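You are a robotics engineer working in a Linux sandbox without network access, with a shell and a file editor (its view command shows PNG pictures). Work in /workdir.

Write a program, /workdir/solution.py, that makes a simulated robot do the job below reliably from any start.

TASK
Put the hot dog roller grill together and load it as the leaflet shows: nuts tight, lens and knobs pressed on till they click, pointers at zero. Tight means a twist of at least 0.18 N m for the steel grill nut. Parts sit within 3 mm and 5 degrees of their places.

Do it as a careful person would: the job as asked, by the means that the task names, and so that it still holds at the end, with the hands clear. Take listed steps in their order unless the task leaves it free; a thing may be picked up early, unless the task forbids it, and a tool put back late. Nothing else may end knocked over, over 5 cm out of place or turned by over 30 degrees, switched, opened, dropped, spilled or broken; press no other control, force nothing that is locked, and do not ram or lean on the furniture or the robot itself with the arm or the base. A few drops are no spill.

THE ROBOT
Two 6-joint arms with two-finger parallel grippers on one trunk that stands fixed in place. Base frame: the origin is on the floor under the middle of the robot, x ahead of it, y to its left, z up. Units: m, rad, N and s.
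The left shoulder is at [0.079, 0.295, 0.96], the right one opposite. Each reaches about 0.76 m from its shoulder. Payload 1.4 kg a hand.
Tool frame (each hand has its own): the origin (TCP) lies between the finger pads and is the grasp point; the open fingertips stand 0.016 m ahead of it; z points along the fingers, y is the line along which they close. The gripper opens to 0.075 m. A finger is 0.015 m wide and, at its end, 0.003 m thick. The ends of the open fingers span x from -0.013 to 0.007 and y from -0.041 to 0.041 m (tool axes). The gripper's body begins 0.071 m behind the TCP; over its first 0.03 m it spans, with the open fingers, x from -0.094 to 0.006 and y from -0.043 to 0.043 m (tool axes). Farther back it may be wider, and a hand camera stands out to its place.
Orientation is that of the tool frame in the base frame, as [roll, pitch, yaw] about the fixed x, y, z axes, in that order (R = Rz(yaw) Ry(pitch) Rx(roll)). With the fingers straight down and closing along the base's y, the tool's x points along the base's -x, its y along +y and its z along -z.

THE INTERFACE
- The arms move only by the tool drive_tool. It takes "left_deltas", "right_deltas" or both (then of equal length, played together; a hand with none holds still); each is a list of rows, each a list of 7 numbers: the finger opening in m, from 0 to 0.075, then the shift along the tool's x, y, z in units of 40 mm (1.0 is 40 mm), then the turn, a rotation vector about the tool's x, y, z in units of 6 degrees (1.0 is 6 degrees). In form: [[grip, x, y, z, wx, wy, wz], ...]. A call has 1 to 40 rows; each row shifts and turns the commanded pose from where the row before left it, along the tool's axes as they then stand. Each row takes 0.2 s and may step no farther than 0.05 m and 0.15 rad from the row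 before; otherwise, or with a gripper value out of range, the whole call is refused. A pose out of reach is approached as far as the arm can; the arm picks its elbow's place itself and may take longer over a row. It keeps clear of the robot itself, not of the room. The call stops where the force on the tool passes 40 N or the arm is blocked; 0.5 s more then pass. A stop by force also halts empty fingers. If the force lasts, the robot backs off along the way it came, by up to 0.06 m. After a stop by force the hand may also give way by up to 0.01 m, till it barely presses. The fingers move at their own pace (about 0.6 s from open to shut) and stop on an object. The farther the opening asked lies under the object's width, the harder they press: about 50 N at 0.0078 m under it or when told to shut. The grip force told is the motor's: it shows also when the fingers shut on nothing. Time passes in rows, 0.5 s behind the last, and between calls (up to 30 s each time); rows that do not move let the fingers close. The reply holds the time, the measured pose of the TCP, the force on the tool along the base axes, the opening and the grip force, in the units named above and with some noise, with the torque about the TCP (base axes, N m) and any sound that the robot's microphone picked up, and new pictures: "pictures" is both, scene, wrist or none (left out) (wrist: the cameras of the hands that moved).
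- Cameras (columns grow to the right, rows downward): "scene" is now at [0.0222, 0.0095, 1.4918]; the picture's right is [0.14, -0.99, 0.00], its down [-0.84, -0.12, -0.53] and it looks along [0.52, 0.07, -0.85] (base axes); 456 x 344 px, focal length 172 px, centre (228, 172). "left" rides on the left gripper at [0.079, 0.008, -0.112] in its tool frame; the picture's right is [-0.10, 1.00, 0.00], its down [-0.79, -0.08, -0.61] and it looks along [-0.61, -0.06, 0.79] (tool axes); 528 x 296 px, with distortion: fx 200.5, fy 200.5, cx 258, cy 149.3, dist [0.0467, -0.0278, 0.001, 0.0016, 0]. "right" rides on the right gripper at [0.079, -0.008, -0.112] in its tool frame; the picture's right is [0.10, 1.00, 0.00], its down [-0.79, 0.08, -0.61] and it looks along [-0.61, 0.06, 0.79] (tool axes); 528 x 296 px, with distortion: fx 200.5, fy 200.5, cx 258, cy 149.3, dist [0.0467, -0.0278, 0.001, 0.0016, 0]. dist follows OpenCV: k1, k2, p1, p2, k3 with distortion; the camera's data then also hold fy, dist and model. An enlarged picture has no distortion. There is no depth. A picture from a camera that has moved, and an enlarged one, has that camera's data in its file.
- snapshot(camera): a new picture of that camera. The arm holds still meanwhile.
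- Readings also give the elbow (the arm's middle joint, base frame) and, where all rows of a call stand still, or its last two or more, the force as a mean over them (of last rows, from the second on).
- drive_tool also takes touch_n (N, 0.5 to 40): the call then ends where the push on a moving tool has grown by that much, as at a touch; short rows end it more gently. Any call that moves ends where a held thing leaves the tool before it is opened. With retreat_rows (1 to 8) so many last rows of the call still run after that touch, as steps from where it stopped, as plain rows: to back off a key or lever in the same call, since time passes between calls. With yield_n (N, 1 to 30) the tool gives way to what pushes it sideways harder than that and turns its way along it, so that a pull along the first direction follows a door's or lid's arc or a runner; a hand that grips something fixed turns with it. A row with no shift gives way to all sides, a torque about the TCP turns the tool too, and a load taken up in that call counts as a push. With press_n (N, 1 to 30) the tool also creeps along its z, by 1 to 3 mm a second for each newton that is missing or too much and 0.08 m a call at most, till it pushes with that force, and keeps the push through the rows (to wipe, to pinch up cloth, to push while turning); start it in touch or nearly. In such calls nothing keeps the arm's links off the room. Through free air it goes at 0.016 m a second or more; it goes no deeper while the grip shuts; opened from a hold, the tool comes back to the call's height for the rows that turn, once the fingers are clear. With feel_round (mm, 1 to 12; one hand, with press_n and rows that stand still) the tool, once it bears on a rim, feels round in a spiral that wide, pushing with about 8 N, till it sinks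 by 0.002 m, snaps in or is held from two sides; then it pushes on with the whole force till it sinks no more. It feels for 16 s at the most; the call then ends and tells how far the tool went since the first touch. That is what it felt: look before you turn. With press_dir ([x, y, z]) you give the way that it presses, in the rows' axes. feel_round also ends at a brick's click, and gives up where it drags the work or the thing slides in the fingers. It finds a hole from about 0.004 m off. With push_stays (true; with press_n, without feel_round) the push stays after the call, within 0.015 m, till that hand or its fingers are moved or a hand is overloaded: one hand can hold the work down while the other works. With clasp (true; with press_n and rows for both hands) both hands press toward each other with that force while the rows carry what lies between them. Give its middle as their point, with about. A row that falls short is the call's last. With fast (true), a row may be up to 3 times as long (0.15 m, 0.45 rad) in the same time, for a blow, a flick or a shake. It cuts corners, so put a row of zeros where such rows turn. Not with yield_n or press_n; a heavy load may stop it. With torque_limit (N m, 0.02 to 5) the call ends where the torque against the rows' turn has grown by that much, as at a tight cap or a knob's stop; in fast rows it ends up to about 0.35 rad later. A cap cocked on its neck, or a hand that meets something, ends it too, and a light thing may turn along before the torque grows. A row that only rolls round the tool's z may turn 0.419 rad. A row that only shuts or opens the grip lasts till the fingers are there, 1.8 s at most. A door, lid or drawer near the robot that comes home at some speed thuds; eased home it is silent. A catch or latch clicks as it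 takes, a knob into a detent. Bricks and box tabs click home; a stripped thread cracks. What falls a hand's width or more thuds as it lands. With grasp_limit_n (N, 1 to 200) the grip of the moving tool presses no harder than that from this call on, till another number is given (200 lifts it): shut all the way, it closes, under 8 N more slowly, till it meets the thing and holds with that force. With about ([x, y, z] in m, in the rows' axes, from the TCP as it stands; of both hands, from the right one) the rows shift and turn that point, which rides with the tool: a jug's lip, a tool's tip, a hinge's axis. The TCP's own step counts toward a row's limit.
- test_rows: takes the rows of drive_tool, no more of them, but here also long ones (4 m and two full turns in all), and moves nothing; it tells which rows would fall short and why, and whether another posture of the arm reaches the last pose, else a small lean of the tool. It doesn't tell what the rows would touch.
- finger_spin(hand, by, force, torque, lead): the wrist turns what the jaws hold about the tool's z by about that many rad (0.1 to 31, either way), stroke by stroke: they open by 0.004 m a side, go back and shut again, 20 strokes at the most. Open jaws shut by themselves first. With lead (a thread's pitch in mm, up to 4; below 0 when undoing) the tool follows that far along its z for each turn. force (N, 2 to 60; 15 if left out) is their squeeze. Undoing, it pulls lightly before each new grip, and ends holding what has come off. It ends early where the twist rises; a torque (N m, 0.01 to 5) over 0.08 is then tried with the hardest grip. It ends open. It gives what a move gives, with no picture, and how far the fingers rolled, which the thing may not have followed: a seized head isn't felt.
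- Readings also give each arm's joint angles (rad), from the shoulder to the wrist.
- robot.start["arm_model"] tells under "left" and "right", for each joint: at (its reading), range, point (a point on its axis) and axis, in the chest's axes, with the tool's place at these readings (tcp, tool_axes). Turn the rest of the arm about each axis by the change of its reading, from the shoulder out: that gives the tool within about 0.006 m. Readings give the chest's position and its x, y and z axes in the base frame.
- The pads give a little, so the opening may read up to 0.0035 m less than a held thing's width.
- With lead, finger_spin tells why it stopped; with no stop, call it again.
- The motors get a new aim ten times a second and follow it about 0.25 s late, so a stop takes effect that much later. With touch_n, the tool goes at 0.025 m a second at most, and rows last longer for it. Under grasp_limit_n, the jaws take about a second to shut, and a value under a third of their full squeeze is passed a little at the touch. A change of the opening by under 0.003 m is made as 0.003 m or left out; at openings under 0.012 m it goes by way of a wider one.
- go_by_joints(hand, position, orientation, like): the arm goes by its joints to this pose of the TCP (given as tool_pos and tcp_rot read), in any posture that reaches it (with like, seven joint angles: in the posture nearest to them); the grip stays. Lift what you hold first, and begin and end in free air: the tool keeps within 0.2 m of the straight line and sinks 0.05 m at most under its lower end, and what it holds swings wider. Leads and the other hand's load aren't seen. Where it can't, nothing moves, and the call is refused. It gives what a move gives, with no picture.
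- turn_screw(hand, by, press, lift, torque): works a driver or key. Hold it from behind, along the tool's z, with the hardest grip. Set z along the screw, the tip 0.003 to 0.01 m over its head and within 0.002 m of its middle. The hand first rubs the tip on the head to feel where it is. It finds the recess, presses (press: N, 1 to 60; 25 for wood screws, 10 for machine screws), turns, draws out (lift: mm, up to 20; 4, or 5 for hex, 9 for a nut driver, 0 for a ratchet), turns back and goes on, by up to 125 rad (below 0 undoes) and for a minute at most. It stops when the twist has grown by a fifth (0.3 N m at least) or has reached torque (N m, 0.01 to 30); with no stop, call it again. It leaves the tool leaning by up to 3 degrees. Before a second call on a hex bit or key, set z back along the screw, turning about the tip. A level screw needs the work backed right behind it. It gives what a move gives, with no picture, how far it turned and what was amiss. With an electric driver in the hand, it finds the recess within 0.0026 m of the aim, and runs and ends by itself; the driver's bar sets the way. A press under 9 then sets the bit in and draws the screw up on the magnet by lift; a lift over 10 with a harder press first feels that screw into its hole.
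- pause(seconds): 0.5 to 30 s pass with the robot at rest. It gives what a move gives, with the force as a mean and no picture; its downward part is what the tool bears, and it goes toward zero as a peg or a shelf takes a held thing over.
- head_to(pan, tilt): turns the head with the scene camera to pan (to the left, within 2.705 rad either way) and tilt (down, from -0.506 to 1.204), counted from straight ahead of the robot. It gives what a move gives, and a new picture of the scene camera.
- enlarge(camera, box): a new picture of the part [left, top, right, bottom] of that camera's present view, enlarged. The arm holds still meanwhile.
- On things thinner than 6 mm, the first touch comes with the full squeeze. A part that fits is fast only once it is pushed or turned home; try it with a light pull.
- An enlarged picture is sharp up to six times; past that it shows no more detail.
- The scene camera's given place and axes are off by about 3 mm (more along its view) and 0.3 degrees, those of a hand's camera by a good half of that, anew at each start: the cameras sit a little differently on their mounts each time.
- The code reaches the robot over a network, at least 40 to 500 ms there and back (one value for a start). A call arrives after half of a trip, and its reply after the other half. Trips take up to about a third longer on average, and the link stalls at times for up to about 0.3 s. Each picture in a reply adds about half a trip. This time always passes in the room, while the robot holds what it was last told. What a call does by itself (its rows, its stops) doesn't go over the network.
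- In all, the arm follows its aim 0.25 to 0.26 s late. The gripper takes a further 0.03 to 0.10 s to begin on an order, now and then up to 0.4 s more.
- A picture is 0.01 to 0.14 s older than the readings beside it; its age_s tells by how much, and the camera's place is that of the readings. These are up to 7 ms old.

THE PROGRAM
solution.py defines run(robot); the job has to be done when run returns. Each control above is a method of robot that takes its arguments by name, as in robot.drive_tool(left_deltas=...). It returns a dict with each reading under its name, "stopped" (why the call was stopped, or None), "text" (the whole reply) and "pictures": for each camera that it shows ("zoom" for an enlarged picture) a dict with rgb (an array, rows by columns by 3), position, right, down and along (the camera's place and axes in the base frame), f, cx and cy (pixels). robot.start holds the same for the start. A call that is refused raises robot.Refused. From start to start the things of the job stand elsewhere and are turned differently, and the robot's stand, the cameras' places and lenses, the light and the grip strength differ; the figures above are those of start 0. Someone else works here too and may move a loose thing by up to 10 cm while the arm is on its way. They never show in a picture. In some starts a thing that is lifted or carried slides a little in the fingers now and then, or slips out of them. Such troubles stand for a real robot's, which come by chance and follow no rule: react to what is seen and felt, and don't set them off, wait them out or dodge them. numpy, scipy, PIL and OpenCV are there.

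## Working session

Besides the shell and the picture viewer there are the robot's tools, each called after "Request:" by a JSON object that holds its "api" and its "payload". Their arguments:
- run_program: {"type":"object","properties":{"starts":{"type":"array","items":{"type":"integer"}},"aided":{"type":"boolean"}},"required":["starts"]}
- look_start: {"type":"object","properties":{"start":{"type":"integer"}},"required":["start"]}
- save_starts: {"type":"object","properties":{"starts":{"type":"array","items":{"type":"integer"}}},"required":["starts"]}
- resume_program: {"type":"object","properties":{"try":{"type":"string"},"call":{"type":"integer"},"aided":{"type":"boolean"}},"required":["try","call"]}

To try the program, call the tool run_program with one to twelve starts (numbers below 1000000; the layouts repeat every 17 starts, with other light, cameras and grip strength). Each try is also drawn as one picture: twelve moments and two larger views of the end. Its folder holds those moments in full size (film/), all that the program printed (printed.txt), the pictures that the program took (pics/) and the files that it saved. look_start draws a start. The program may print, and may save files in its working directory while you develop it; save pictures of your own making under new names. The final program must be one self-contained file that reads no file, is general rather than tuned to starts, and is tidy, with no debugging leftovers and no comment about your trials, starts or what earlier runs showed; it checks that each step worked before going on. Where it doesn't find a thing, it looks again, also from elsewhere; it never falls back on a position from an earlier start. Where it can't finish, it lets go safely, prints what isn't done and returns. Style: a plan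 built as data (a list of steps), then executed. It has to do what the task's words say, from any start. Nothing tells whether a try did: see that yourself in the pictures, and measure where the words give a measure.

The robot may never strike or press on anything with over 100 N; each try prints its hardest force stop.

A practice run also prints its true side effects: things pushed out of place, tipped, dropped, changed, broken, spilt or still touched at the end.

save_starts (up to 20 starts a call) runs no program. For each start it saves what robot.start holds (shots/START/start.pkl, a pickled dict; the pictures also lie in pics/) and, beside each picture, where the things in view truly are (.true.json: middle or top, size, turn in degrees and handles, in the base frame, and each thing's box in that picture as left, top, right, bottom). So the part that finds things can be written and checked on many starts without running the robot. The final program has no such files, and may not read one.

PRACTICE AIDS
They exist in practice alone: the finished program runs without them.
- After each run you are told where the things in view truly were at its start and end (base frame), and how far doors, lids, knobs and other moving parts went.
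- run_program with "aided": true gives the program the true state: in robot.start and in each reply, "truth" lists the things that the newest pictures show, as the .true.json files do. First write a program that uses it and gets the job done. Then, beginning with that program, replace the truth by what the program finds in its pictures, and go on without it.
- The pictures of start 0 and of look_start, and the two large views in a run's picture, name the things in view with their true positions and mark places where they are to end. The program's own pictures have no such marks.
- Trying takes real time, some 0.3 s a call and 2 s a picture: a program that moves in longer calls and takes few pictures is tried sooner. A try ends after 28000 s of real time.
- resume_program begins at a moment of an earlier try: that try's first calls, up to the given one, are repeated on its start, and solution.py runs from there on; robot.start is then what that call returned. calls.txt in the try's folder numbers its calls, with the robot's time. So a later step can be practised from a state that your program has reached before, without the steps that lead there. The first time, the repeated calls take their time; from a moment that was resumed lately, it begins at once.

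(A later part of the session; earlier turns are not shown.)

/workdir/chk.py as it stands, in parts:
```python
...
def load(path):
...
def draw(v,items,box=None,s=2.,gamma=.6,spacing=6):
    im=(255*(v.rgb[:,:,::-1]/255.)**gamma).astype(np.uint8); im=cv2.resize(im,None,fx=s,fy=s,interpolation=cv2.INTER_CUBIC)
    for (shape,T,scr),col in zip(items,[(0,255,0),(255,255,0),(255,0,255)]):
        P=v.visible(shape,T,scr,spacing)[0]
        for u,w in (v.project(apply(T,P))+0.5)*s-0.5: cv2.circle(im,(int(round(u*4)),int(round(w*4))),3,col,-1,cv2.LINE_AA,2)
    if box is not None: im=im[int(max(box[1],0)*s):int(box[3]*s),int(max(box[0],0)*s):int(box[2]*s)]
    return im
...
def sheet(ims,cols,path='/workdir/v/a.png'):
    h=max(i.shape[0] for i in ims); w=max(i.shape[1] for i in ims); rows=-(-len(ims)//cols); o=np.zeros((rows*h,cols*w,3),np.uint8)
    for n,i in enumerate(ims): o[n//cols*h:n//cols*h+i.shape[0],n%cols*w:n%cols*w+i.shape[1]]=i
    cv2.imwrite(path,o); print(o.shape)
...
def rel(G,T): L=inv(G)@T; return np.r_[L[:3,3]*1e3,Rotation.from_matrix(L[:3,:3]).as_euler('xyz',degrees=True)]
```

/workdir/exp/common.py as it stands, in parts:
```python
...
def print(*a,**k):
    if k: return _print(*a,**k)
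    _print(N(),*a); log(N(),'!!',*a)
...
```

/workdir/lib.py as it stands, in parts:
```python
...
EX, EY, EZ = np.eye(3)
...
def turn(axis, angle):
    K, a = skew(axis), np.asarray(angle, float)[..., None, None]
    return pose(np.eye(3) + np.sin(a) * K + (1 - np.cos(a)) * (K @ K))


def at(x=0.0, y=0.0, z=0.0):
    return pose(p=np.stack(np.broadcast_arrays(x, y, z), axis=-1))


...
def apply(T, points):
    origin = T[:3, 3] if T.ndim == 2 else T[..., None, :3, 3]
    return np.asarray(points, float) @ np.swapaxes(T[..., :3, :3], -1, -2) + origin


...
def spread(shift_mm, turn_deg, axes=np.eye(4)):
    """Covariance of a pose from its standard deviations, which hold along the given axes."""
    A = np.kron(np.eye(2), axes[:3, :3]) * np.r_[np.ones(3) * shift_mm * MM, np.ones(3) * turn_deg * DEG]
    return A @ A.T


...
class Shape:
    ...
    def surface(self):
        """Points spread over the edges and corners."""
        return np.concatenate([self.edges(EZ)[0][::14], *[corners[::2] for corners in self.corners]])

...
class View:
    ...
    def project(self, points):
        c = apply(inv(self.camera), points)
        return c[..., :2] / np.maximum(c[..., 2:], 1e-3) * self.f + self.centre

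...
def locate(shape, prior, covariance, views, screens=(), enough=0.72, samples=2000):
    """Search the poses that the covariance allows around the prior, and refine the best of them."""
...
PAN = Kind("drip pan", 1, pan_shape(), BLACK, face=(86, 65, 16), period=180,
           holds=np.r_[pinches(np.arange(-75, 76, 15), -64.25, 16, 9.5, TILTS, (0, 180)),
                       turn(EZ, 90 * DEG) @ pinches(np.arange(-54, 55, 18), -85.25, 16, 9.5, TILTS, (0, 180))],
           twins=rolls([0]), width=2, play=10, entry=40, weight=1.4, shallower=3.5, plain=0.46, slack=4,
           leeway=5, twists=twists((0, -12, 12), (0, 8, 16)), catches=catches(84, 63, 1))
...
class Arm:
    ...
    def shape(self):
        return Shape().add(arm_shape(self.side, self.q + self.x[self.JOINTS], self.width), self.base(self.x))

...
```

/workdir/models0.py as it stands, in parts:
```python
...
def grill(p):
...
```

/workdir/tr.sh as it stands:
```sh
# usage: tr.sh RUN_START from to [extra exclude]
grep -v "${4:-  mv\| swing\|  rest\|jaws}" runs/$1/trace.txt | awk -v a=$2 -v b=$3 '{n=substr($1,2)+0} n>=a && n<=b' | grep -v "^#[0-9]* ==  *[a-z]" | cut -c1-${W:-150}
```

```bash
cd /workdir; for r in 037_start85 037_start88 037_start92 038_start91 038_start94 038_start98 038_start104; do echo "== $r"; n=$(grep -n ">> feel_middle" runs/$r/trace.txt | tail -1 | cut -d: -f1); sed -n "$((n-1)),\$p" runs/$r/trace.txt | awk '/STEP roller 1/{exit} {print}' | grep -v "rest\|OVER\|SEE\|jaws" | sed 's/lead \[[^]]*\] //; s/M \[[^]]*\] //' | cut -c1-135; done
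```

```text
== 037_start85
#74 << lower True [24.6 0.8 44.7] yaw -89.9
#74 >> feel_middle 
#75   mv r way [2 -12 1] miss [0.3 -7.3 -0.6 -0.6 0.4 -0.3] F [1.1 2.1 -1.1] w 2.4 push [0.0 -1.5 0.0]
#76   mv r way [0 15 -1] miss [0.8 3.4 -4.1 -0.1 -0.3 0.3] F [2.7 -2.9 -0.2] w 2.4 push [-0.0 1.5 -0.0]
#77   mv r way [1 -6 -4] miss [1.1 -3.9 -0.7 -0.2 0.0 0.0] F [0.6 0.5 -0.6] w 2.4
#78   mv r way [1 -4 -1] miss [0.0 -2.1 -0.7 -0.3 0.2 -0.2] F [0.6 1.5 -1.3] w 2.4
#79   mv r way [0 -2 -1] miss [0.0 -1.4 -0.5 -0.4 0.3 -0.4] F [0.7 0.1 -0.4] w 2.4
#80   mv r way [0 -1 -1] miss [0.9 -0.2 -0.9 -0.1 0.1 -0.1] F [-3.3 -1.9 -1.9] w 2.4
#81   mv r way [1 -0 -1] miss [0.6 0.8 -1.0 -0.0 -0.2 -0.1] F [-0.4 -0.3 -0.9] w 2.4
#82   mv r way [1 1 -1] miss [0.5 0.9 -0.9 -0.0 -0.2 0.0] F [-1.5 -0.6 -0.9] w 2.4
#83   mv r way [0 1 -1] miss [-0.2 0.6 -0.9 -0.0 -0.1 -0.1] F [-0.4 -0.3 -1.9] w 2.4
#84   mv r way [-0 1 -1] miss [-0.3 0.6 -1.0 -0.0 -0.1 -0.1] F [0.1 -0.6 -1.2] w 2.4
#85   mv r way [-0 1 -1] miss [-0.1 0.1 0.2 -0.2 0.0 -0.0] F [-2.7 -1.5 -0.8] w 2.4
#85 << feel_middle True [26.6 2.0 45.7] yaw -89.9
#88   mv r way [0 0 35] miss [1.0 0.3 5.8 0.2 -0.4 0.0] F [2.6 1.4 -0.1] w 22.4
#90 << check drip pan share 0.92 n 171 off [-1.5 2.2 -1.9 -0.3 -0.0 0.2] sd [0.12 0.17 0.13 0.11 0.11 0.11] [25.0 2.2 43.1] yaw -89.8
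== 037_start88
#79 << lower True [25.9 1.1 44.8] yaw -89.5
#79 >> feel_middle 
#80   mv r way [1 -12 1] miss [0.0 -7.1 -0.2 -1.0 -0.1 -0.7] F [1.1 3.3 -2.1] w 2.3 push [0.0 -1.5 0.0]
#81   mv r way [-0 15 -0] miss [-1.2 4.1 0.3 -0.4 -0.5 -0.0] F [-0.7 -2.7 -1.7] w 2.3 push [-0.0 1.5 -0.0]
#82   mv r way [-1 -5 0] miss [-1.4 -2.4 0.7 -0.3 0.1 -0.3] F [0.7 -0.6 -0.8] w 2.3
#83   mv r way [-1 -2 1] miss [-1.2 -2.1 0.4 -0.2 0.1 -0.5] F [2.0 0.7 -0.7] w 2.3
#84   mv r way [-1 -2 0] miss [-0.4 0.9 0.4 -0.5 0.2 -0.2] F [-1.0 0.2 -1.4] w 2.3
#85   mv r way [-0 1 0] miss [-0.6 1.8 0.6 -0.1 0.1 0.2] F [0.2 -0.4 -1.0] w 2.3
#86   mv r way [-1 2 1] miss [0.0 0.6 0.8 -0.1 -0.0 0.1] F [0.5 -0.5 -0.9] w 2.3
#87   mv r way [0 1 1] miss [0.1 0.6 0.8 -0.1 -0.0 0.1] F [0.9 0.1 -2.4] w 2.3
#88   mv r way [0 1 1] miss [0.1 0.6 0.8 -0.1 -0.0 0.1] F [0.2 -0.6 -2.4] w 2.3
#89   mv r way [0 1 1] miss [0.1 1.4 -0.1 0.4 -0.0 0.1] F [-0.7 -0.4 -2.6] w 2.3
#90   mv r way [0 1 -0] miss [0.4 0.5 -0.4 0.4 0.1 0.0] F [-0.5 -0.5 -2.1] w 2.3
#91   mv r way [0 1 -0] miss [0.2 0.4 -0.4 0.4 -0.1 0.2] F [-0.7 0.5 -1.7] w 2.3
#91 << feel_middle True [26.4 0.7 45.9] yaw -89.7
#94   mv r way [-1 -0 35] miss [1.7 0.6 4.3 -0.0 -0.3 0.1] F [-0.2 -1.0 0.5] w 22.2
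#96 << check drip pan share 0.88 n 154 off [-1.0 -1.7 -1.2 -0.2 0.0 0.0] sd [0.14 0.19 0.15 0.13 0.13 0.15] [25.5 -1.7 43.8] yaw -90.0
== 037_start92
#65 << lower True [24.8 -1.4 43.2] yaw -89.9
#65 >> feel_middle 
#66   mv r way [2 -10 1] miss [1.1 -8.2 -0.6 -0.6 0.5 -0.7] F [1.3 4.2 -2.4] w 2.1 push [0.0 -1.5 0.0]
#67   mv r way [1 14 -1] miss [-0.2 2.6 -6.0 -0.3 -0.1 0.1] F [-1.8 -3.7 -1.6] w 2.1 push [-0.0 1.5 -0.0]
#68   mv r way [-0 -6 -6] miss [2.0 -3.8 0.2 -0.3 0.3 -0.4] F [-3.0 -1.8 -1.1] w 2.1
#69   mv r way [2 -4 0] miss [0.0 -0.7 -2.0 -0.1 0.2 -0.1] F [-0.8 -0.7 -0.7] w 2.1
#70   mv r way [0 -1 -2] miss [0.5 0.4 -1.8 0.0 -0.1 0.1] F [-1.9 -0.8 -2.4] w 2.1
#71   mv r way [1 0 -2] miss [-0.0 -0.1 -3.0 -0.1 -0.0 0.0] F [-0.8 -0.8 -1.5] w 2.1
#72   mv r way [-0 -0 -3] miss [-0.1 -0.1 -2.2 -0.1 -0.0 0.1] F [-1.2 0.1 -1.9] w 2.1
#73   mv r way [-0 -0 -2] miss [-1.1 -0.5 -0.8 -0.2 0.2 -0.1] F [0.9 0.3 -1.2] w 2.1
#74   mv r way [-1 -1 -1] miss [-1.1 -0.5 0.1 -0.2 0.2 -0.1] F [-0.1 0.5 -0.8] w 2.1
#75   mv r way [-1 -0 0] miss [-1.0 -0.5 0.9 -0.3 0.4 -0.0] F [0.1 0.9 -0.8] w 2.1
#76   mv r way [-1 -1 1] miss [-0.5 -0.3 0.8 -0.1 0.2 -0.1] F [-1.2 -1.1 -0.8] w 2.1
#77   mv r way [-1 -0 1] miss [-0.6 -0.4 0.2 -0.3 0.2 0.0] F [2.5 0.8 -1.2] w 2.1
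#77 << feel_middle True [27.2 3.3 44.3] yaw -89.9
#81   mv r way [0 0 35] miss [1.0 0.6 3.5 0.1 -0.2 0.0] F [-0.1 -1.4 -0.3] w 22.0
#83 << check drip pan share 0.89 n 183 off [0.3 0.0 -0.7 -0.5 -1.1 -0.4] sd [0.12 0.17 0.13 0.12 0.12 0.12] [26.8 0.0 44.3] yaw -90.4
== 038_start91
#57 << lower True [25.8 -0.4 43.5] yaw -90.0
#57 >> feel_middle 
#58   mv r way [1 -11 1] miss [0.5 -7.5 -0.6 -1.0 0.5 -0.6] F [-0.5 1.2 -1.3] w 2.2 push [-0.0 -1.5 0.0]
#59   mv r way [1 14 -1] miss [1.6 3.7 -0.1 -0.2 -0.3 0.1] F [-3.4 -4.0 -1.0] w 2.2 push [0.0 1.5 -0.0]
#60   mv r way [2 -5 -0] miss [1.4 -3.3 0.0 -0.3 0.1 -0.3] F [-0.2 0.7 -0.5] w 2.2
#61   mv r way [1 -3 0] miss [-0.0 -0.7 -0.4 -0.4 0.1 -0.0] F [1.9 2.0 -1.0] w 2.2
#62   mv r way [-0 -1 -0] miss [-0.0 -0.7 -0.1 -0.4 0.1 -0.0] F [-0.8 0.0 -0.1] w 2.2
#63   mv r way [-0 -1 -0] miss [-0.2 0.3 0.2 -0.1 0.0 0.1] F [-2.6 -1.0 -0.8] w 2.2
#63 << feel_middle True [26.8 1.5 44.3] yaw -90.1
#66   mv r way [-0 0 35] miss [1.4 0.4 5.4 0.2 -0.5 -0.0] F [0.1 -0.5 -0.9] w 22.2
#68 << check drip pan share 0.93 n 141 off [-1.5 -0.8 -1.3 -0.2 0.1 -0.1] sd [0.14 0.18 0.18 0.16 0.14 0.15] [25.0 -0.8 43.7] yaw -90.1
== 038_start94
#75 << lower True [24.8 -1.7 45.6] yaw -90.2
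#75 >> feel_middle 
#76   mv r way [2 -9 1] miss [1.4 -6.2 -0.7 -0.7 0.4 -0.6] F [2.9 3.7 -2.2] w 2.3 push [-0.0 -1.5 0.0]
#77   mv r way [1 16 -1] miss [0.7 4.9 -4.1 -0.2 -0.2 0.3] F [0.7 -2.4 -0.5] w 2.3 push [0.0 1.5 -0.0]
#78   mv r way [1 -5 -4] miss [1.3 -2.9 -0.2 -0.4 0.4 -0.1] F [1.6 1.6 -1.0] w 2.3
#79   mv r way [1 -3 -0] miss [0.4 1.0 -0.9 -0.2 0.0 0.2] F [-1.2 -0.2 -1.8] w 2.3
#80   mv r way [0 1 -1] miss [0.1 0.6 -1.9 -0.1 -0.3 0.1] F [-2.1 -0.7 -2.1] w 2.3
#80 << feel_middle True [26.3 0.0 48.3] yaw -90.3
#83   mv r way [0 -0 35] miss [0.2 0.3 6.6 0.1 -0.1 0.0] F [2.0 1.1 0.0] w 22.3
#85 << check drip pan share 0.83 n 160 off [0.1 2.3 -2.6 -0.2 0.0 -0.1] sd [0.16 0.16 0.17 0.14 0.16 0.13] [26.6 2.3 42.4] yaw -90.1
== 038_start98
#85 << lower True [26.9 0.4 44.5] yaw -89.9
#85 >> feel_middle 
#86   mv r way [-0 -11 1] miss [-0.9 -8.2 0.8 -0.8 0.4 -0.6] F [2.6 4.7 -1.0] w 2.1 push [-0.0 -1.5 0.0]
#87   mv r way [-1 14 1] miss [0.1 3.2 -0.0 -0.5 -0.2 -0.0] F [0.7 -2.9 -1.1] w 2.1 push [0.0 1.5 -0.0]
#88   mv r way [0 -5 -0] miss [-0.7 -3.6 0.3 -0.8 0.2 -0.2] F [1.5 1.2 -0.4] w 2.1
#89   mv r way [-1 -4 0] miss [0.1 -1.3 0.9 -0.5 0.2 -0.3] F [-1.8 -1.5 -1.4] w 2.1
#90   mv r way [0 -1 1] miss [0.0 -1.0 0.4 -0.4 0.2 -0.2] F [-0.2 1.2 -1.0] w 2.1
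#91   mv r way [0 -1 0] miss [0.0 -1.0 0.5 -0.4 0.2 -0.2] F [0.2 0.3 -1.7] w 2.1
#92   mv r way [0 -1 1] miss [0.4 0.6 0.8 0.1 -0.1 -0.1] F [-2.2 -1.2 -1.5] w 2.1
#93   mv r way [0 1 1] miss [0.3 0.8 -0.1 0.1 -0.2 -0.1] F [-0.6 -0.5 -1.2] w 2.1
#94   mv r way [0 1 -0] miss [-0.5 1.8 -0.6 0.5 -0.1 0.5] F [-0.6 0.2 -1.1] w 2.1
#95   mv r way [-0 2 -1] miss [-0.4 1.5 -0.8 0.4 -0.1 0.3] F [2.7 0.5 -1.7] w 2.1
#96   mv r way [-0 2 -1] miss [0.0 1.5 0.6 0.4 -0.2 0.3] F [0.8 -0.7 -1.6] w 2.1
#97   mv r way [0 1 1] miss [0.0 0.8 0.7 0.4 -0.2 0.0] F [-4.1 -1.4 -1.2] w 2.1
#97 << feel_middle True [26.4 1.5 44.3] yaw -89.9
#100   mv r way [-0 0 35] miss [1.7 0.6 6.3 0.3 -0.7 -0.0] F [-0.5 -0.6 -0.9] w 22.1
#102 << check drip pan share 0.82 n 134 off [0.3 2.2 -2.6 -0.3 0.7 -0.4] sd [0.16 0.22 0.23 0.21 0.17 0.20] [26.8 2.2 42.4] yaw -90.4
== 038_start104
#174 << lower True [26.7 -2.5 46.8] yaw -89.9
#174 >> feel_middle 
#175   mv l way [6 -6 1] miss [5.4 -5.6 -1.4 -0.9 -1.2 -0.3] F [-2.6 1.9 -2.8] w 2.5 push [1.1 -1.1 0.0]
#176   mv l way [-10 10 -1] miss [-1.7 2.5 -0.8 -0.3 0.6 0.3] F [1.6 -2.5 -0.9] w 2.5 push [-1.1 1.1 -0.0]
#177   mv l way [4 -4 -1] miss [0.9 -1.8 -0.3 -0.4 0.2 -0.1] F [-1.0 1.4 -2.2] w 2.5
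#178   mv l way [1 -2 -0] miss [0.7 -0.3 -0.1 -0.2 -0.1 -0.1] F [-1.1 0.1 -1.6] w 2.5
#179   mv l way [1 -0 -0] miss [0.5 -0.2 -0.2 -0.2 -0.2 -0.0] F [1.8 0.2 -1.2] w 2.5
#179 << feel_middle True [26.2 3.0 48.1] yaw -89.9
#182   mv l way [-1 -1 35] miss [3.6 -1.4 3.7 -0.0 -0.5 -0.1] F [-1.2 -0.5 0.1] w 22.4
#184 << check drip pan share 0.96 n 127 off [-2.3 -0.9 -0.1 1.3 -1.1 0.1] sd [0.18 0.19 0.25 0.21 0.26 0.12] [24.2 0.9 44.9] yaw -89.9
```

```bash
cd /workdir; python3 - <<'E'
import cv2,glob,numpy as np
ims=[cv2.resize(cv2.imread(sorted(glob.glob(f'runs/038_start{s}/z_*_end.jpg'))[-1]),None,fx=1.4,fy=1.4,interpolation=cv2.INTER_CUBIC) for s in (104,91,94,98)]
cv2.imwrite('v/a.png',np.vstack([np.hstack(ims[:2]),np.hstack(ims[2:])]))
E
for s in 104 91 94 98; do echo $s $(grep -c "<< wring True" runs/038_start$s/trace.txt); done
```

```text
104 2
91 2
94 2
98 2
```

View /workdir/v/a.png

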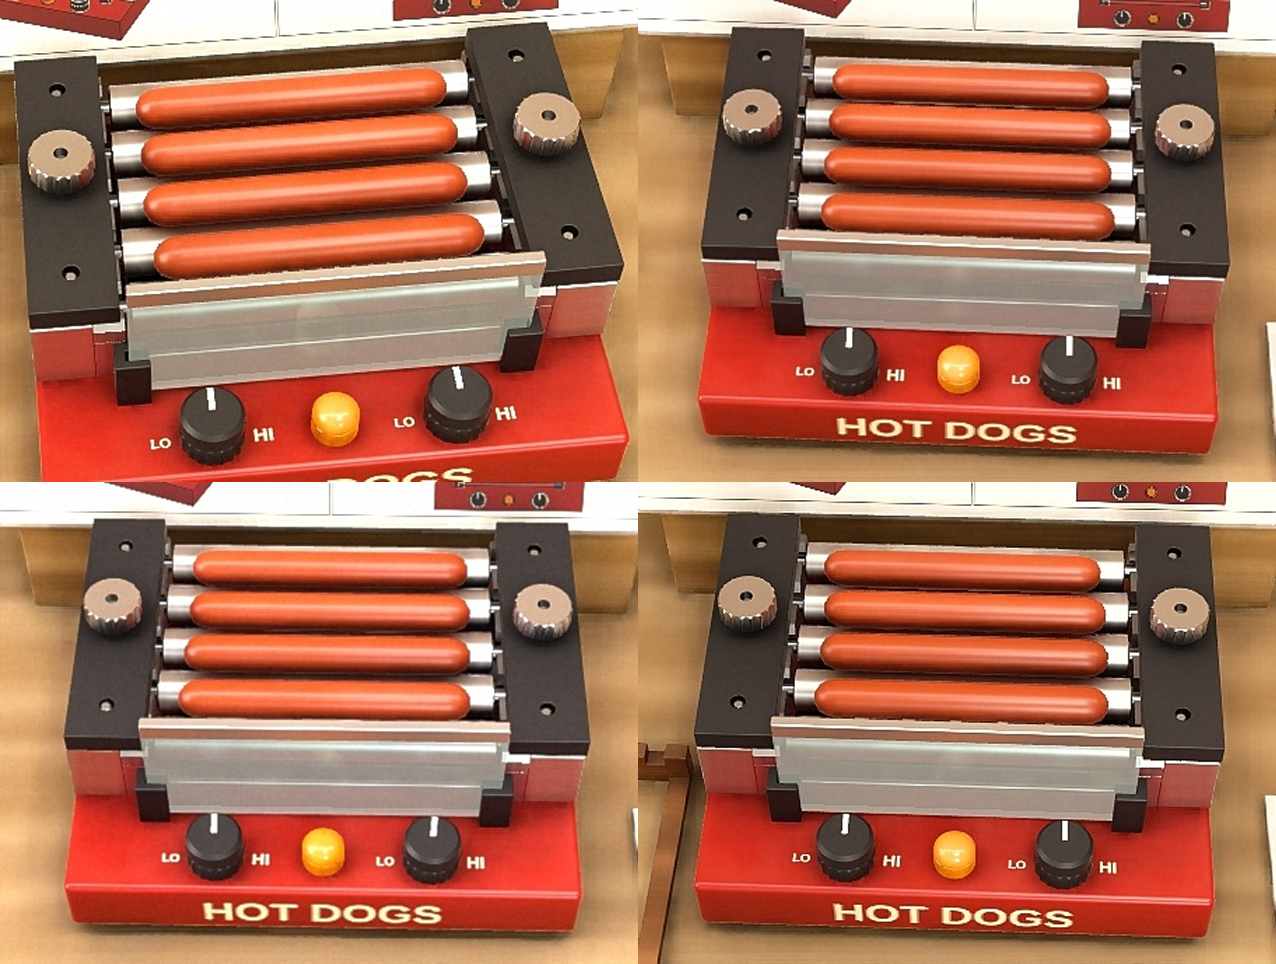

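```bash
cd /workdir; cat > t1.py <<'E'
from chk import *
import os,re
truth={'037_start85':.3,'037_start88':-1.8,'037_start92':.3,'037_start83':.6,'038_start104':0,'038_start91':-.6,'038_start94':-2.6,'038_start98':-1.8}
ims=[]
for d,ty in truth.items():
    d='runs/'+d; l=[l for l in open(d+'/trace.txt') if '<< check drip pan' in l][-1]
    n=int(l.split()[0][1:]); c=load(f'{d}/chk_{n:04d}.pkl'); out=[]
    for views in (c.views,c.views[:1],c.views[1:]):
        fit=locate(PAN.shape,c.prior,spread((1.5,1.5,.7),(.7,.7,1.5)),views,c.screens,enough=1); out.append(f'{fit.share:.2f} n{fit.count} {rel(c.grill,fit.T)[:3]-(26.5,0,45)}')
    print(d[5:],ty,' | '.join(out),flush=True)
    if d[-2:] in('94','92'):
        T=c.grill@at(.0265,ty*1e-3,.045)@turn(EZ,np.pi/2)
        for v in c.views:
            p=v.project(apply(T,PAN.shape.surface())); ims.append(draw(v,[(PAN.shape,T,c.screens)],[*(p.min(0)-15),*(p.max(0)+15)],s=2.2,gamma=.5,spacing=12))
sheet(ims,2)
E
timeout 500 python3 t1.py 2>&1 | sed 's/  */ /g'
```

```text
037_start85 0.3 0.93 n169 [-1.64 -0.01 -1.65] | 0.86 n94 [-1.13 -1.57 -0.3 ] | 0.87 n73 [-0.25 -0.27 -0.07]
037_start88 -1.8 0.88 n154 [-1.06 -1.7 -1.14] | 0.92 n73 [-1. -1.36 -1.07] | 0.94 n81 [-0.83 -1.68 -0.09]
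037_start92 0.3 0.92 n186 [-1.23 -0.07 -0.46] | 0.97 n116 [-1.38 -0.91 -0.52] | 0.93 n69 [-0.98 1.95 -0.12]
037_start83 0.6 0.66 n189 [-0.87 -0.13 -0.24] | 0.85 n116 [-2.3 -0.16 0.43] | 0.93 n32 [-0.92 0.11 -0.13]
038_start104 0 0.74 n179 [-1.54 0.6 0.08] | 0.76 n167 [-1.46 0.59 -0.28] | 0.95 n8 [-0.75 -0. -0.11]
038_start91 -0.6 0.87 n142 [ 0.19 -0.88 -0.08] | 0.94 n73 [-1.54 -1.1 -1.09] | 0.96 n70 [-1.29 1.93 -0.08]
038_start94 -2.6 0.78 n161 [ 0.3 1.96 -0.47] | 0.83 n93 [ 0.25 -0.74 -0.35] | 0.84 n70 [-0.79 1.92 -0.03]
038_start98 -1.8 0.77 n135 [-1.64 1.85 -0.71] | 0.80 n63 [ 0.63 -1.15 -0.95] | 0.94 n75 [-2.05 1.82 -0.19]
(1004, 1958, 3)
```

View /workdir/v/a.png

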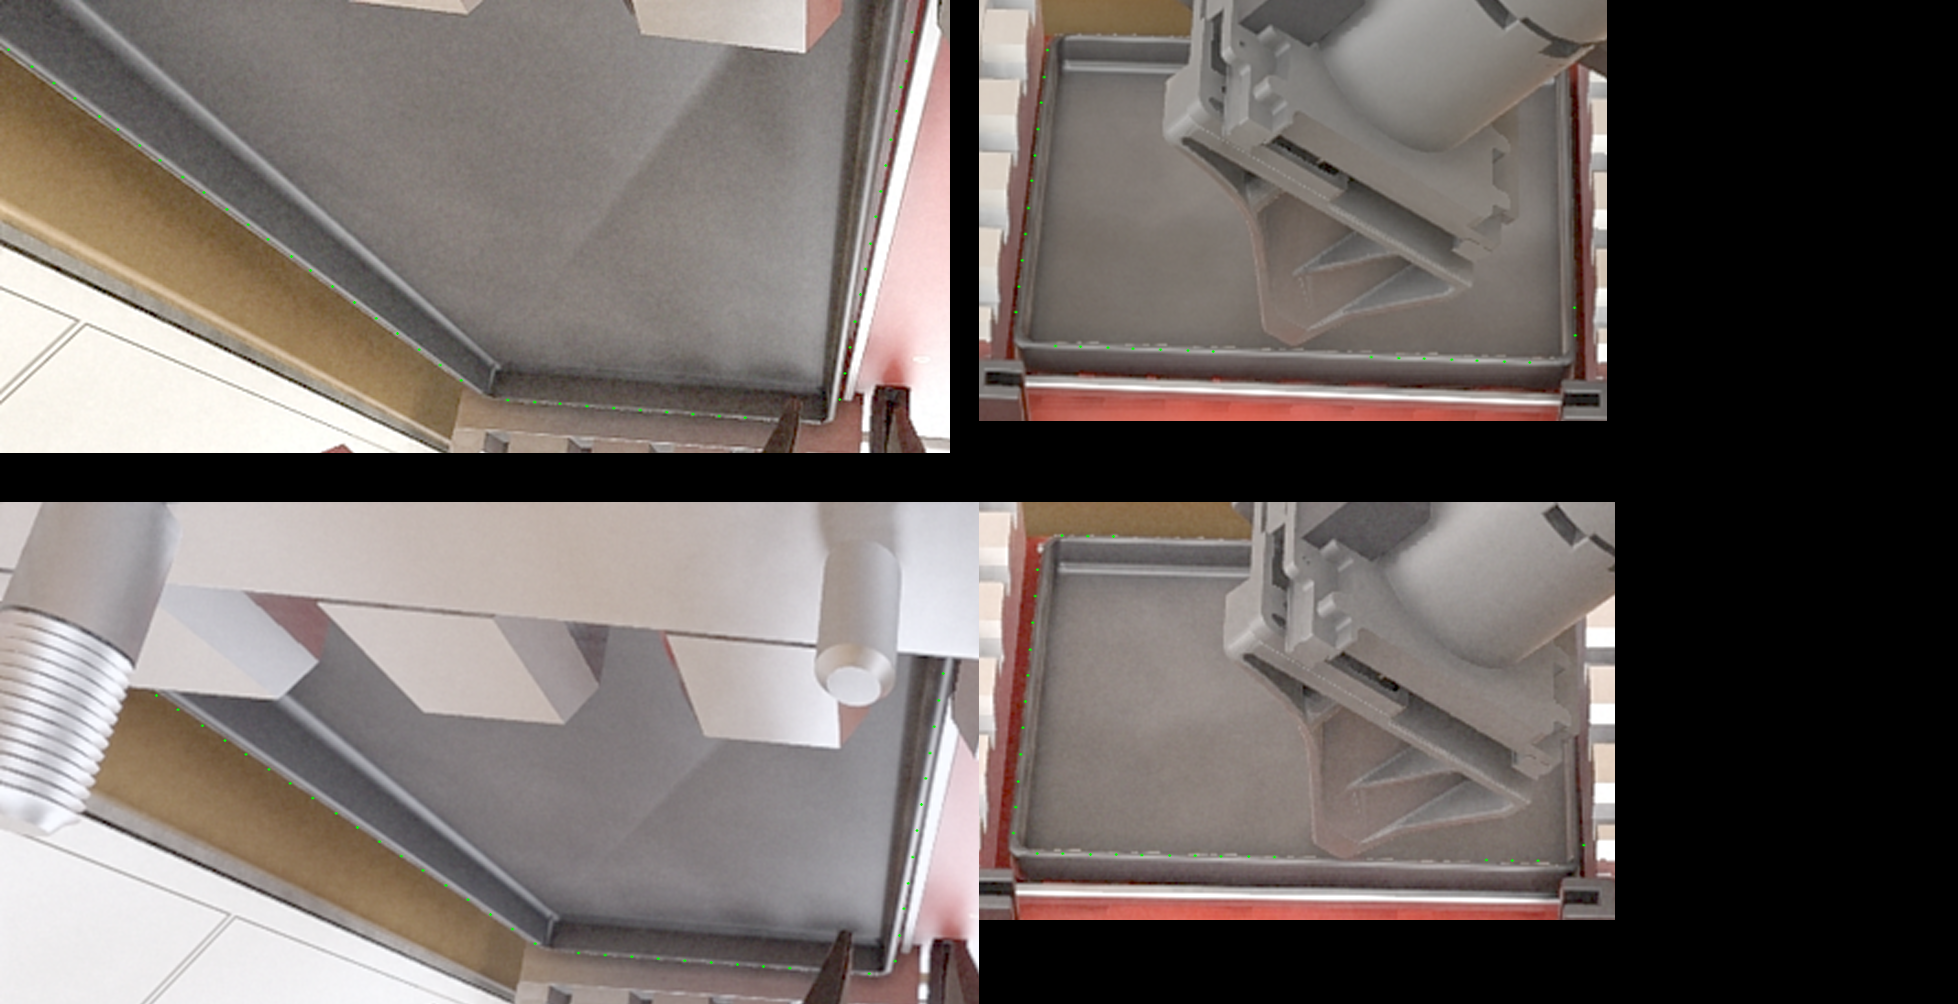

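```bash
cd /workdir; ls; ls src; wc -l lib.py; grep -n "feel_middle" src/*.py
```

```text
armerr.pkl
armerr.py
armfit.py
armfit2.py
armfit3.py
armfit4.py
ba0.py
chk.py
dbg.py
dev.py
exp
fallfit.py
feas.py
fitgrill.py
fitparts.py
gp.pkl
lf.py
lf2.py
lf3.py
lf4.py
lib.py
lib_old.py
mk.sh
mklib.sh
mock.py
mock2.py
mock_more.py
models0.py
models1.py
mont.py
obs.py
panfit.py
panfit2.py
pano.py
pano2.py
panviews.pkl
pf.py
pics
pm.sh
rel.py
rep.py
rstudy.py
runs
sf.py
shots
solution.py
src
src_ctx10
src_ctx11
src_ctx12
src_ctx13
src_ctx14
src_ctx15
src_ctx16
src_ctx3
src_ctx4
src_ctx5
src_ctx6
src_ctx7
src_ctx8
src_ctx9
st.py
start0
survey_dev.py
surveys.pkl
sv.py
svall.sh
svdraw.py
svtest.py
t1.py
t2.py
t3.py
topview.py
tr.sh
track.py
v
a_geom.py
b_shape.py
c_kit.py
d_vision.py
e_kinematics.py
f_kinds.py
g_arm.py
h_head.py
i_scene.py
j_job.py
k_plan.py
kin0.py
2485 lib.py
src/j_job.py:429:                if down and (not kind.slack or self.feel_middle(arm, goal, kind.slack)):
src/j_job.py:449:    def feel_middle(self, arm, goal, slack):
```

```bash
cd /workdir; sed -n 330,600p src/j_job.py
```

```text
        for higher in np.add((0, 2.5), thing.astray * kind.shallower) * MM:
            arm.settle(shifted(tool, higher * EZ), 1.5, 1.2, 1.0, 3 if thing.astray else 5)
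            miss = offset(np.eye(4), inv(tool) @ arm.tool()) * (1, 0, 1, 0, 1, 0)
            if norm(miss[:3]) > 0.006 + higher:
                raise Trouble(f"the fingers don't get down to the {kind.name}")
            arm.jaws(0, grasp_limit_n=kind.squeeze)
            if arm.width < (kind.width + 3) * MM:
                break
            arm.jaws(opening)
        if not arm.grips(kind):
            thing.misses += 2
            raise Trouble(f"the fingers missed the {kind.name}")
        self.scene.vain.pop()
        arm.held, arm.sounds, thing.placed = thing, "", False
        arm.set_grip(inv(grasp.hold @ nudged(np.eye(4), miss)), spread((1, 0.6, 1), (1.5, 2, 1.5)))

    def pick(self, grasp, giver=None):
        """Take a thing up from where it lies, or from the other hand."""
        arm, thing = grasp.arm, grasp.thing
        self.take_hold(grasp)
        if giver:
            self.release(giver)
            self.travel(giver, PARKED)
        arm.lead, height = np.zeros(6), 0.035 + thing.astray * thing.kind.entry * MM / 2
        arm.move(arm.above(arm.tool(), height), 0.008)
        thing.astray = thing.fast = False
        self.see_held(arm)

    def relay(self, relay):
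        giver, thing = relay.first.arm, relay.first.thing
        self.pick(relay.first)
        if not relay.in_air:
            self.set_down(giver, relay.tool @ inv(relay.first.hold))
            return None if relay.second else self.find_again(thing)
        self.travel_to(giver, relay.tool)
        self.see_held(giver)
        thing.doubt = spread(3, 1.5)
        with self.scene.supposing(thing, giver.load(), giver.shape()):
            grasp = plan_grasp(self.scene, thing, relay.second)
            if not grasp:
                raise Trouble(f"the other hand can't take the {thing.kind.name} over")
            self.pick(grasp, giver)

    # -- putting it down

    def goal_for(self, arm, home):
        """Among the load's poses at home that look alike, the best for the arm; None if it reaches none."""
        tool, cost = rate_drops(self.scene, arm, arm.held, home, inv(arm.in_hand())[None], least=1, brushing=20)
        return nearest_twin(arm.held.kind, home, tool[0] @ arm.in_hand()) if np.isfinite(cost[0]) else None

    def set_down(self, arm, place):
        def over(height):
            return arm.above(place @ inv(arm.in_hand()), height * MM)

        thing = arm.held
        self.travel_to(arm, over(35))
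        with suppress(Trouble):
            self.see_held(arm)
        arm.settle(over(24), 1.5, 3, 1.5, 2)
        self.lower(arm, over, 22, 0)
        self.release(arm)
        thing.T = shifted(place, (thing.T - place)[:3, 3] * (1, 1, 0))
        thing.doubt = resting(thing.kind, thing.T, 3, 2)

    def lay_aside(self, arm, for_good=False):
        """Put the load back where it lay, or else on a free place nearby."""
        thing = arm.held
        places = [] if on_grill(thing.T) else [thing.T]
        if for_good or not thing.kind.stand:
            free = self.scene.places(thing, arm.load()[:, 3])
            places += list(free[np.argsort(norm(offset(arm.load(), free) * np.repeat((1, 0.05), 3)))[:800:4]])
        for place in places:
            goal = self.goal_for(arm, place)
            if goal is not None:
                return self.set_down(arm, goal)

    def seat(self, arm, home):
        """Bring the load over its home and let it down there."""
        thing, kind, goal = arm.held, arm.held.kind, self.goal_for(arm, home)
        if goal is None:
            raise Trouble(f"the {kind.name} can't be brought to its place as it is held")
        ahead = unit((goal @ inv(arm.in_hand()))[:3, 0] * (1, 1, 0))

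        def over(height):
            aside = np.dot(self.SEEKING[thing.blocks % len(self.SEEKING)], [ahead, np.cross(EZ, ahead)])
            aside -= (kind is WIENER) * (aside @ goal[:3, 0]) * goal[:3, 0]
            return shifted(goal, (aside + height * EZ) * MM) @ inv(arm.in_hand())

        self.travel_to(arm, over(kind.entry + 24))
        for _ in range(3):
            self.aim_at(arm, goal)
            arm.correct(arm.move(over(kind.entry + 11)), 0.8)
            arm.settle(over(kind.entry + 5), 1.5, 2.5, 0.8, 3)
            self.aim_at(arm, goal)
            if kind in (PAN, GUARD, WIENER) or kind.period and thing.blocks:
                self.see_from_above(arm)
            arm.settle(over(kind.entry + 3), 0.7, 2.5, 0.5)
            if norm(offset(arm.tool(), over(0))[:2]) < 2.5 * MM:
                down = not kind.entry or self.lower(arm, over, kind.entry, kind.proud)
                if down and (not kind.slack or self.feel_middle(arm, goal, kind.slack)):
                    thing.fast = arm.heard_snap()
                    return
                thing.blocks += 1
            arm.move(over(kind.entry + 22), 0.008)
        raise Trouble(f"the {kind.name} doesn't go into its place")

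    def lower(self, arm, over, height, floor):
        """Let the load down to the floor height in steps, pushing a little where it lags. False if it is blocked."""
        push, moment = 0, arm.moment
        while push < 5 and norm(arm.moment - moment) < 0.35:
            goal = max(height - 7, floor)
            miss = arm.move(over(goal), 0.003, push=-push * EZ)
            height, before = goal - miss[2] / MM, height
            if arm.heard_snap() or height < floor + 1.5 and push > arm.held.kind.weight:
                break
            push += 1.2 * (before - height < 3 or goal == floor)
            arm.correct(miss * SIDEWAYS, 0 if push else 0.5)
        return arm.heard_snap() or height < floor + 2.5 and norm(miss[:2]) < 4.5 * MM

    def feel_middle(self, arm, goal, slack):
        """Slide the load to the wall at each end, and then to the middle. False if the walls aren't felt."""
        start, way, stops = shifted(arm.tool(), MM * EZ + (goal - arm.load())[:3, 3] * (1, 1, 0)), goal[:3, 0], []
        for side in SIGNS:
            miss = arm.move(shifted(start, side * (slack + 7) * MM * way), 0.003, push=1.5 * side * way)
            stops.append(side * (slack + 7) - miss[:3] @ way / MM)
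        felt = -1 < stops[0] - stops[1] - 2 * slack < 6.5  # the grip and the wrist give by some mm
        arm.settle(shifted(start, felt * np.mean(stops) * MM * way), 0.6, 2, 2, 10)
        return felt

    def release(self, arm):
        """Open the fingers as far as there is room, and lift the hand off."""
        thing = arm.held
        thing.T, arm.held = arm.load(), None
        with suppress(Trouble):
            arm.relax()
        arm.jaws(self.scene.opening_for(arm, arm.q, thing), grasp_limit_n=200)
        arm.move(arm.above(arm.tool(), 0.035), 0.008)

    # -- seeing whether it sits

    def measure(self, thing, home, views, screens):
        """Find in the views where a thing lies that should be at home. Returns the nudge by which it is off."""
        kind, goal = thing.kind, nearest_twin(thing.kind, home, thing.T)
        seated = spread((1.5, 1.5, 0.7), (0.7, 0.7, 1.5)) if kind.period else spread((0.4, 0.4, 2), (1, 1, 0.01))
        doubts = seated + (kind is WIENER) * spread((2.5, 0, 0), 0, home), spread((12, 12, 5), 5)
        fits = [locate(kind.shape, goal, doubt, views, screens, enough=1) for doubt in doubts]
        shares = [fit.share * (fit.count > 10) for fit in fits]
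        better = shares[1] > shares[0] + 0.12 and shares[1] * fits[1].count > shares[0] * fits[0].count
        loose = int(shares[0] < kind.plain - 0.05 or better and fits[1].T[2, 3] > goal[2, 3] - 1.5 * MM)
        fit, thing.doubt = fits[loose], doubts[loose]
        if shares[loose] < kind.plain - 0.05:
            raise Trouble(f"the {kind.name} isn't at its place")
        thing.T = fit.T @ pointing(kind, views[0], fit.T)
        return offset(goal, thing.T)

    def check(self, arm, thing, home):
        """Look with the hand and the head whether a thing sits at home."""
        view = arm.view(padded(apply(home, thing.kind.shape.surface()), 0.03))
        self.see_grill(arm, view)
        miss = self.measure(thing, home, [view, self.overview()], self.screens(arm, [thing]))
        far, askew = norm(miss[:3]) / MM, norm(miss[3:]) / DEG
        on_rib = thing.kind is PAN and abs(miss[:3] @ home[:3, 1]) + miss[2] > 4.2 * MM
        if far > thing.kind.leeway or askew > 4.2 or on_rib:
            raise Trouble(f"the {thing.kind.name} sits {far:.1f} mm and {askew:.1f} degrees off")
        thing.T = nearest_twin(thing.kind, home, thing.T)

    def look_down(self, thing, home):
        """Measure with the head alone, which sees both ends of a long thing."""
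        self.clear_view(apply(home, thing.kind.shape.surface()))
        return self.measure(thing, home, [self.overview(thing.kind)], self.scene.screens([thing]))


# ---------------------------------------------------------------- the steps of the job

class Job(Hands):
    SNAP_PUSHES = 7, 11, 14, 17, 20, 23, 26, 29  # N
    TIGHT = 0.3  # N m over the friction of a free nut; the task asks for 0.18

    def home(self, step):
        return self.scene.grill @ at(*np.multiply(step.place[:3], MM)) @ turn(EZ, step.place[3] * DEG)

    def carry_out(self, step, tries=8):
        """Put a part at the step's place and fasten it, trying again after each mishap."""
        self.thing, self.before, self.scene.vain = None, None, []
        for done in range(tries):
            try:
                if not (self.thing and self.thing.placed):
                    self.put(step)
                return getattr(self, step.fasten)(step, self.thing) if step.fasten else None
            except self.mishaps as trouble:
                print(f"{step.name}: {trouble}")
            with suppress(*self.mishaps):
                self.recover(keep=None if done % 2 else step.kind)
        raise Trouble("it went wrong too often")

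    def put(self, step):
        """Put a loose part at the step's place."""
        kind, home = step.kind, self.home(step)
        arm = next((arm for arm in self.arms if arm.held), None) or self.fetch(kind, shifted(home, step.drop * MM * EZ))
        thing = arm.held
        if thing.kind is not kind:
            raise Trouble(f"the {thing.kind.name} is still in the hand")
        self.seat(arm, shifted(home, step.drop * MM * EZ))
        thing.astray = True
        self.release(arm)
        if kind is not WIENER:
            self.check(arm, thing, shifted(home, (0 if thing.fast else kind.proud) * MM * EZ))
        thing.placed, thing.astray = True, False

    def centre(self, step, thing):
        """Slide a thing that nothing guides until it sits at home, asking a little less after each slide."""
        kind, home = thing.kind, self.home(step)
        while True:
            thing.placed, thing.astray = False, True
            miss = self.look_down(thing, home)
            slide = miss[:3] @ home[:3, 0] * home[:3, 0]
            thing.placed = norm(miss[:3] - slide) < 3.5 * MM and norm(miss[3:]) < 4.2 * DEG
            thing.T = shifted(nearest_twin(kind, home, thing.T), slide) if thing.placed else thing.T
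            if thing.placed and norm(slide) < min(1.6 + 0.3 * thing.slides, 2.8) * MM:
                thing.astray = False
                return
            thing.slides += 1
            grasp = least(plan_grasp(self.scene, thing, Choice(arm, kind.holds, rate_holds(kind.holds)))
                          for arm in self.arms if arm.calibrated and thing.placed)
            if not grasp or thing.slides % 6 == 0:
                thing.placed = False
                raise Trouble(f"the {kind.name} sits {norm(miss[:3]) / MM:.1f} mm off")
            self.take_hold(grasp)
            grasp.arm.settle(shifted(grasp.arm.tool(), -slide), 0.6, 2.5, 2)
            self.release(grasp.arm)

    def tighten(self, step, nut):
        """Screw a nut down, stroke by stroke, until it holds against the twist that makes it tight."""
        nut.T = shifted(self.home(step), MM * EZ)
        arm, tools = max([(arm, plan_strokes(self.scene, arm, nut)) for arm in self.arms], key=lambda p: len(p[1]))
        if len(tools) < 3:
            raise Trouble("no hand can turn the nut")
        self.calibrate(arm)
        arm.opening = 0.05
        self.travel_to(arm, arm.above(tools[0], 0.03))
        self.see_grill(arm, arm.view(padded(nut.T[:3, 3], 0.07)))
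        arm.settle(tools[0], 1.5, 2, 1.5, 3)
        free, stiff = [0.05], False
        for _ in range(8 * 45 // (len(tools) - 1)):
            if stiff and self.wring(arm, nut, self.TIGHT + np.median(free)):
                self.lift_off(arm, 0.05)
                return self.check(arm, nut, self.home(step))
            stiff = not stiff and not self.stroke(arm, nut, tools, free)
            reached = norm(offset(tools, arm.tool())[:, 3:]).argmin()
            miss = arm.follow(0.05, tools[reached::-1])
            arm.correct(miss, 0.4)
            if norm(miss[:3]) > 0.005:
                arm.settle(tools[0], 2, 3, 2, 3)
        raise Trouble("the nut doesn't get tight")

    def stroke(self, arm, nut, tools, free):
        """Give a nut one stroke with a light grip, and note the twist among the free ones. False if it resists."""
        try:
            miss = arm.follow(0, tools[1:], -1.5 * EZ, grasp_limit_n=24, torque_limit=0.15)
        except Trouble:
            return False
        if not arm.grips(NUT):
            raise Trouble("the fingers missed the nut")
        free.append(arm.twist_about(nut.T[:3, 3]))
        return free[-1] < np.median(free) + 0.1 and norm(miss[:2]) < 0.004

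    def wring(self, arm, nut, twist):
        """Turn a nut on in small steps with the hardest grip. True once it has held against the twist."""
        arm.jaws(0, grasp_limit_n=200)
        if not arm.grips(NUT):
            raise Trouble("the fingers missed the nut")
```

```bash
cd /workdir; grep -n "class Pan" -A45 src/f_kinds.py; for s in 037_start85 037_start88 037_start92 037_start83 038_start104 038_start91 038_start94 038_start98; do echo == $s; grep -n -i "feel_middle\|middle" runs/$s/trace.txt | cut -c1-220 | head; done
```

```text
== 037_start85
73:#74 >> feel_middle 
85:#85 << feel_middle True [26.6 2.0 45.7] yaw -89.9
== 037_start88
77:#79 >> feel_middle 
90:#91 << feel_middle True [26.4 0.7 45.9] yaw -89.7
== 037_start92
59:#65 >> feel_middle 
72:#77 << feel_middle True [27.2 3.3 44.3] yaw -89.9
== 037_start83
45:#50 >> feel_middle 
51:#55 << feel_middle False [26.5 -0.2 45.3] yaw -90.2
74:#75 >> feel_middle 
81:#81 << feel_middle False [26.2 0.2 45.9] yaw -90.0
101:#98 >> feel_middle 
105:#101 << feel_middle False [26.9 -0.5 45.0] yaw -89.7
133:#125 >> feel_middle 
140:#131 << feel_middle False [26.0 -0.4 44.9] yaw -90.2
162:#150 >> feel_middle 
167:#154 << feel_middle False [26.7 -0.3 45.0] yaw -90.0
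== 038_start104
177:#174 >> feel_middle 
183:#179 << feel_middle True [26.2 3.0 48.1] yaw -89.9
== 038_start91
52:#57 >> feel_middle 
59:#63 << feel_middle True [26.8 1.5 44.3] yaw -90.1
== 038_start94
74:#75 >> feel_middle 
80:#80 << feel_middle True [26.3 0.0 48.3] yaw -90.3
== 038_start98
81:#85 >> feel_middle 
94:#97 << feel_middle True [26.4 1.5 44.3] yaw -89.9
```

```bash
cd /workdir; W=200 sh tr.sh 038_start94 68 84; echo; W=200 sh tr.sh 038_start98 82 98; echo; W=200 sh tr.sh 037_start88 76 92; echo;  W=200 sh tr.sh 037_start92 63 78
```

```text
#75 << lower True [24.8 -1.7 45.6] yaw -90.2
#75 >> feel_middle 
#80 << feel_middle True [26.3 0.0 48.3] yaw -90.3
#84 SEE r grill ok share 0.68 n 626 off [-0.7 0.7 1.4 0.1 -0.0 0.0] sd [0.09 0.09 0.08 0.05 0.04 0.03] tool [0.6 -0.5 -1.4 -0.1 -0.0 -0.0] 0.8s

#85 << lower True [26.9 0.4 44.5] yaw -89.9
#85 >> feel_middle 
#97 << feel_middle True [26.4 1.5 44.3] yaw -89.9

#79 << lower True [25.9 1.1 44.8] yaw -89.5
#79 >> feel_middle 
#91 << feel_middle True [26.4 0.7 45.9] yaw -89.7

#65 << lower True [24.8 -1.4 43.2] yaw -89.9
#65 >> feel_middle 
#77 << feel_middle True [27.2 3.3 44.3] yaw -89.9
```

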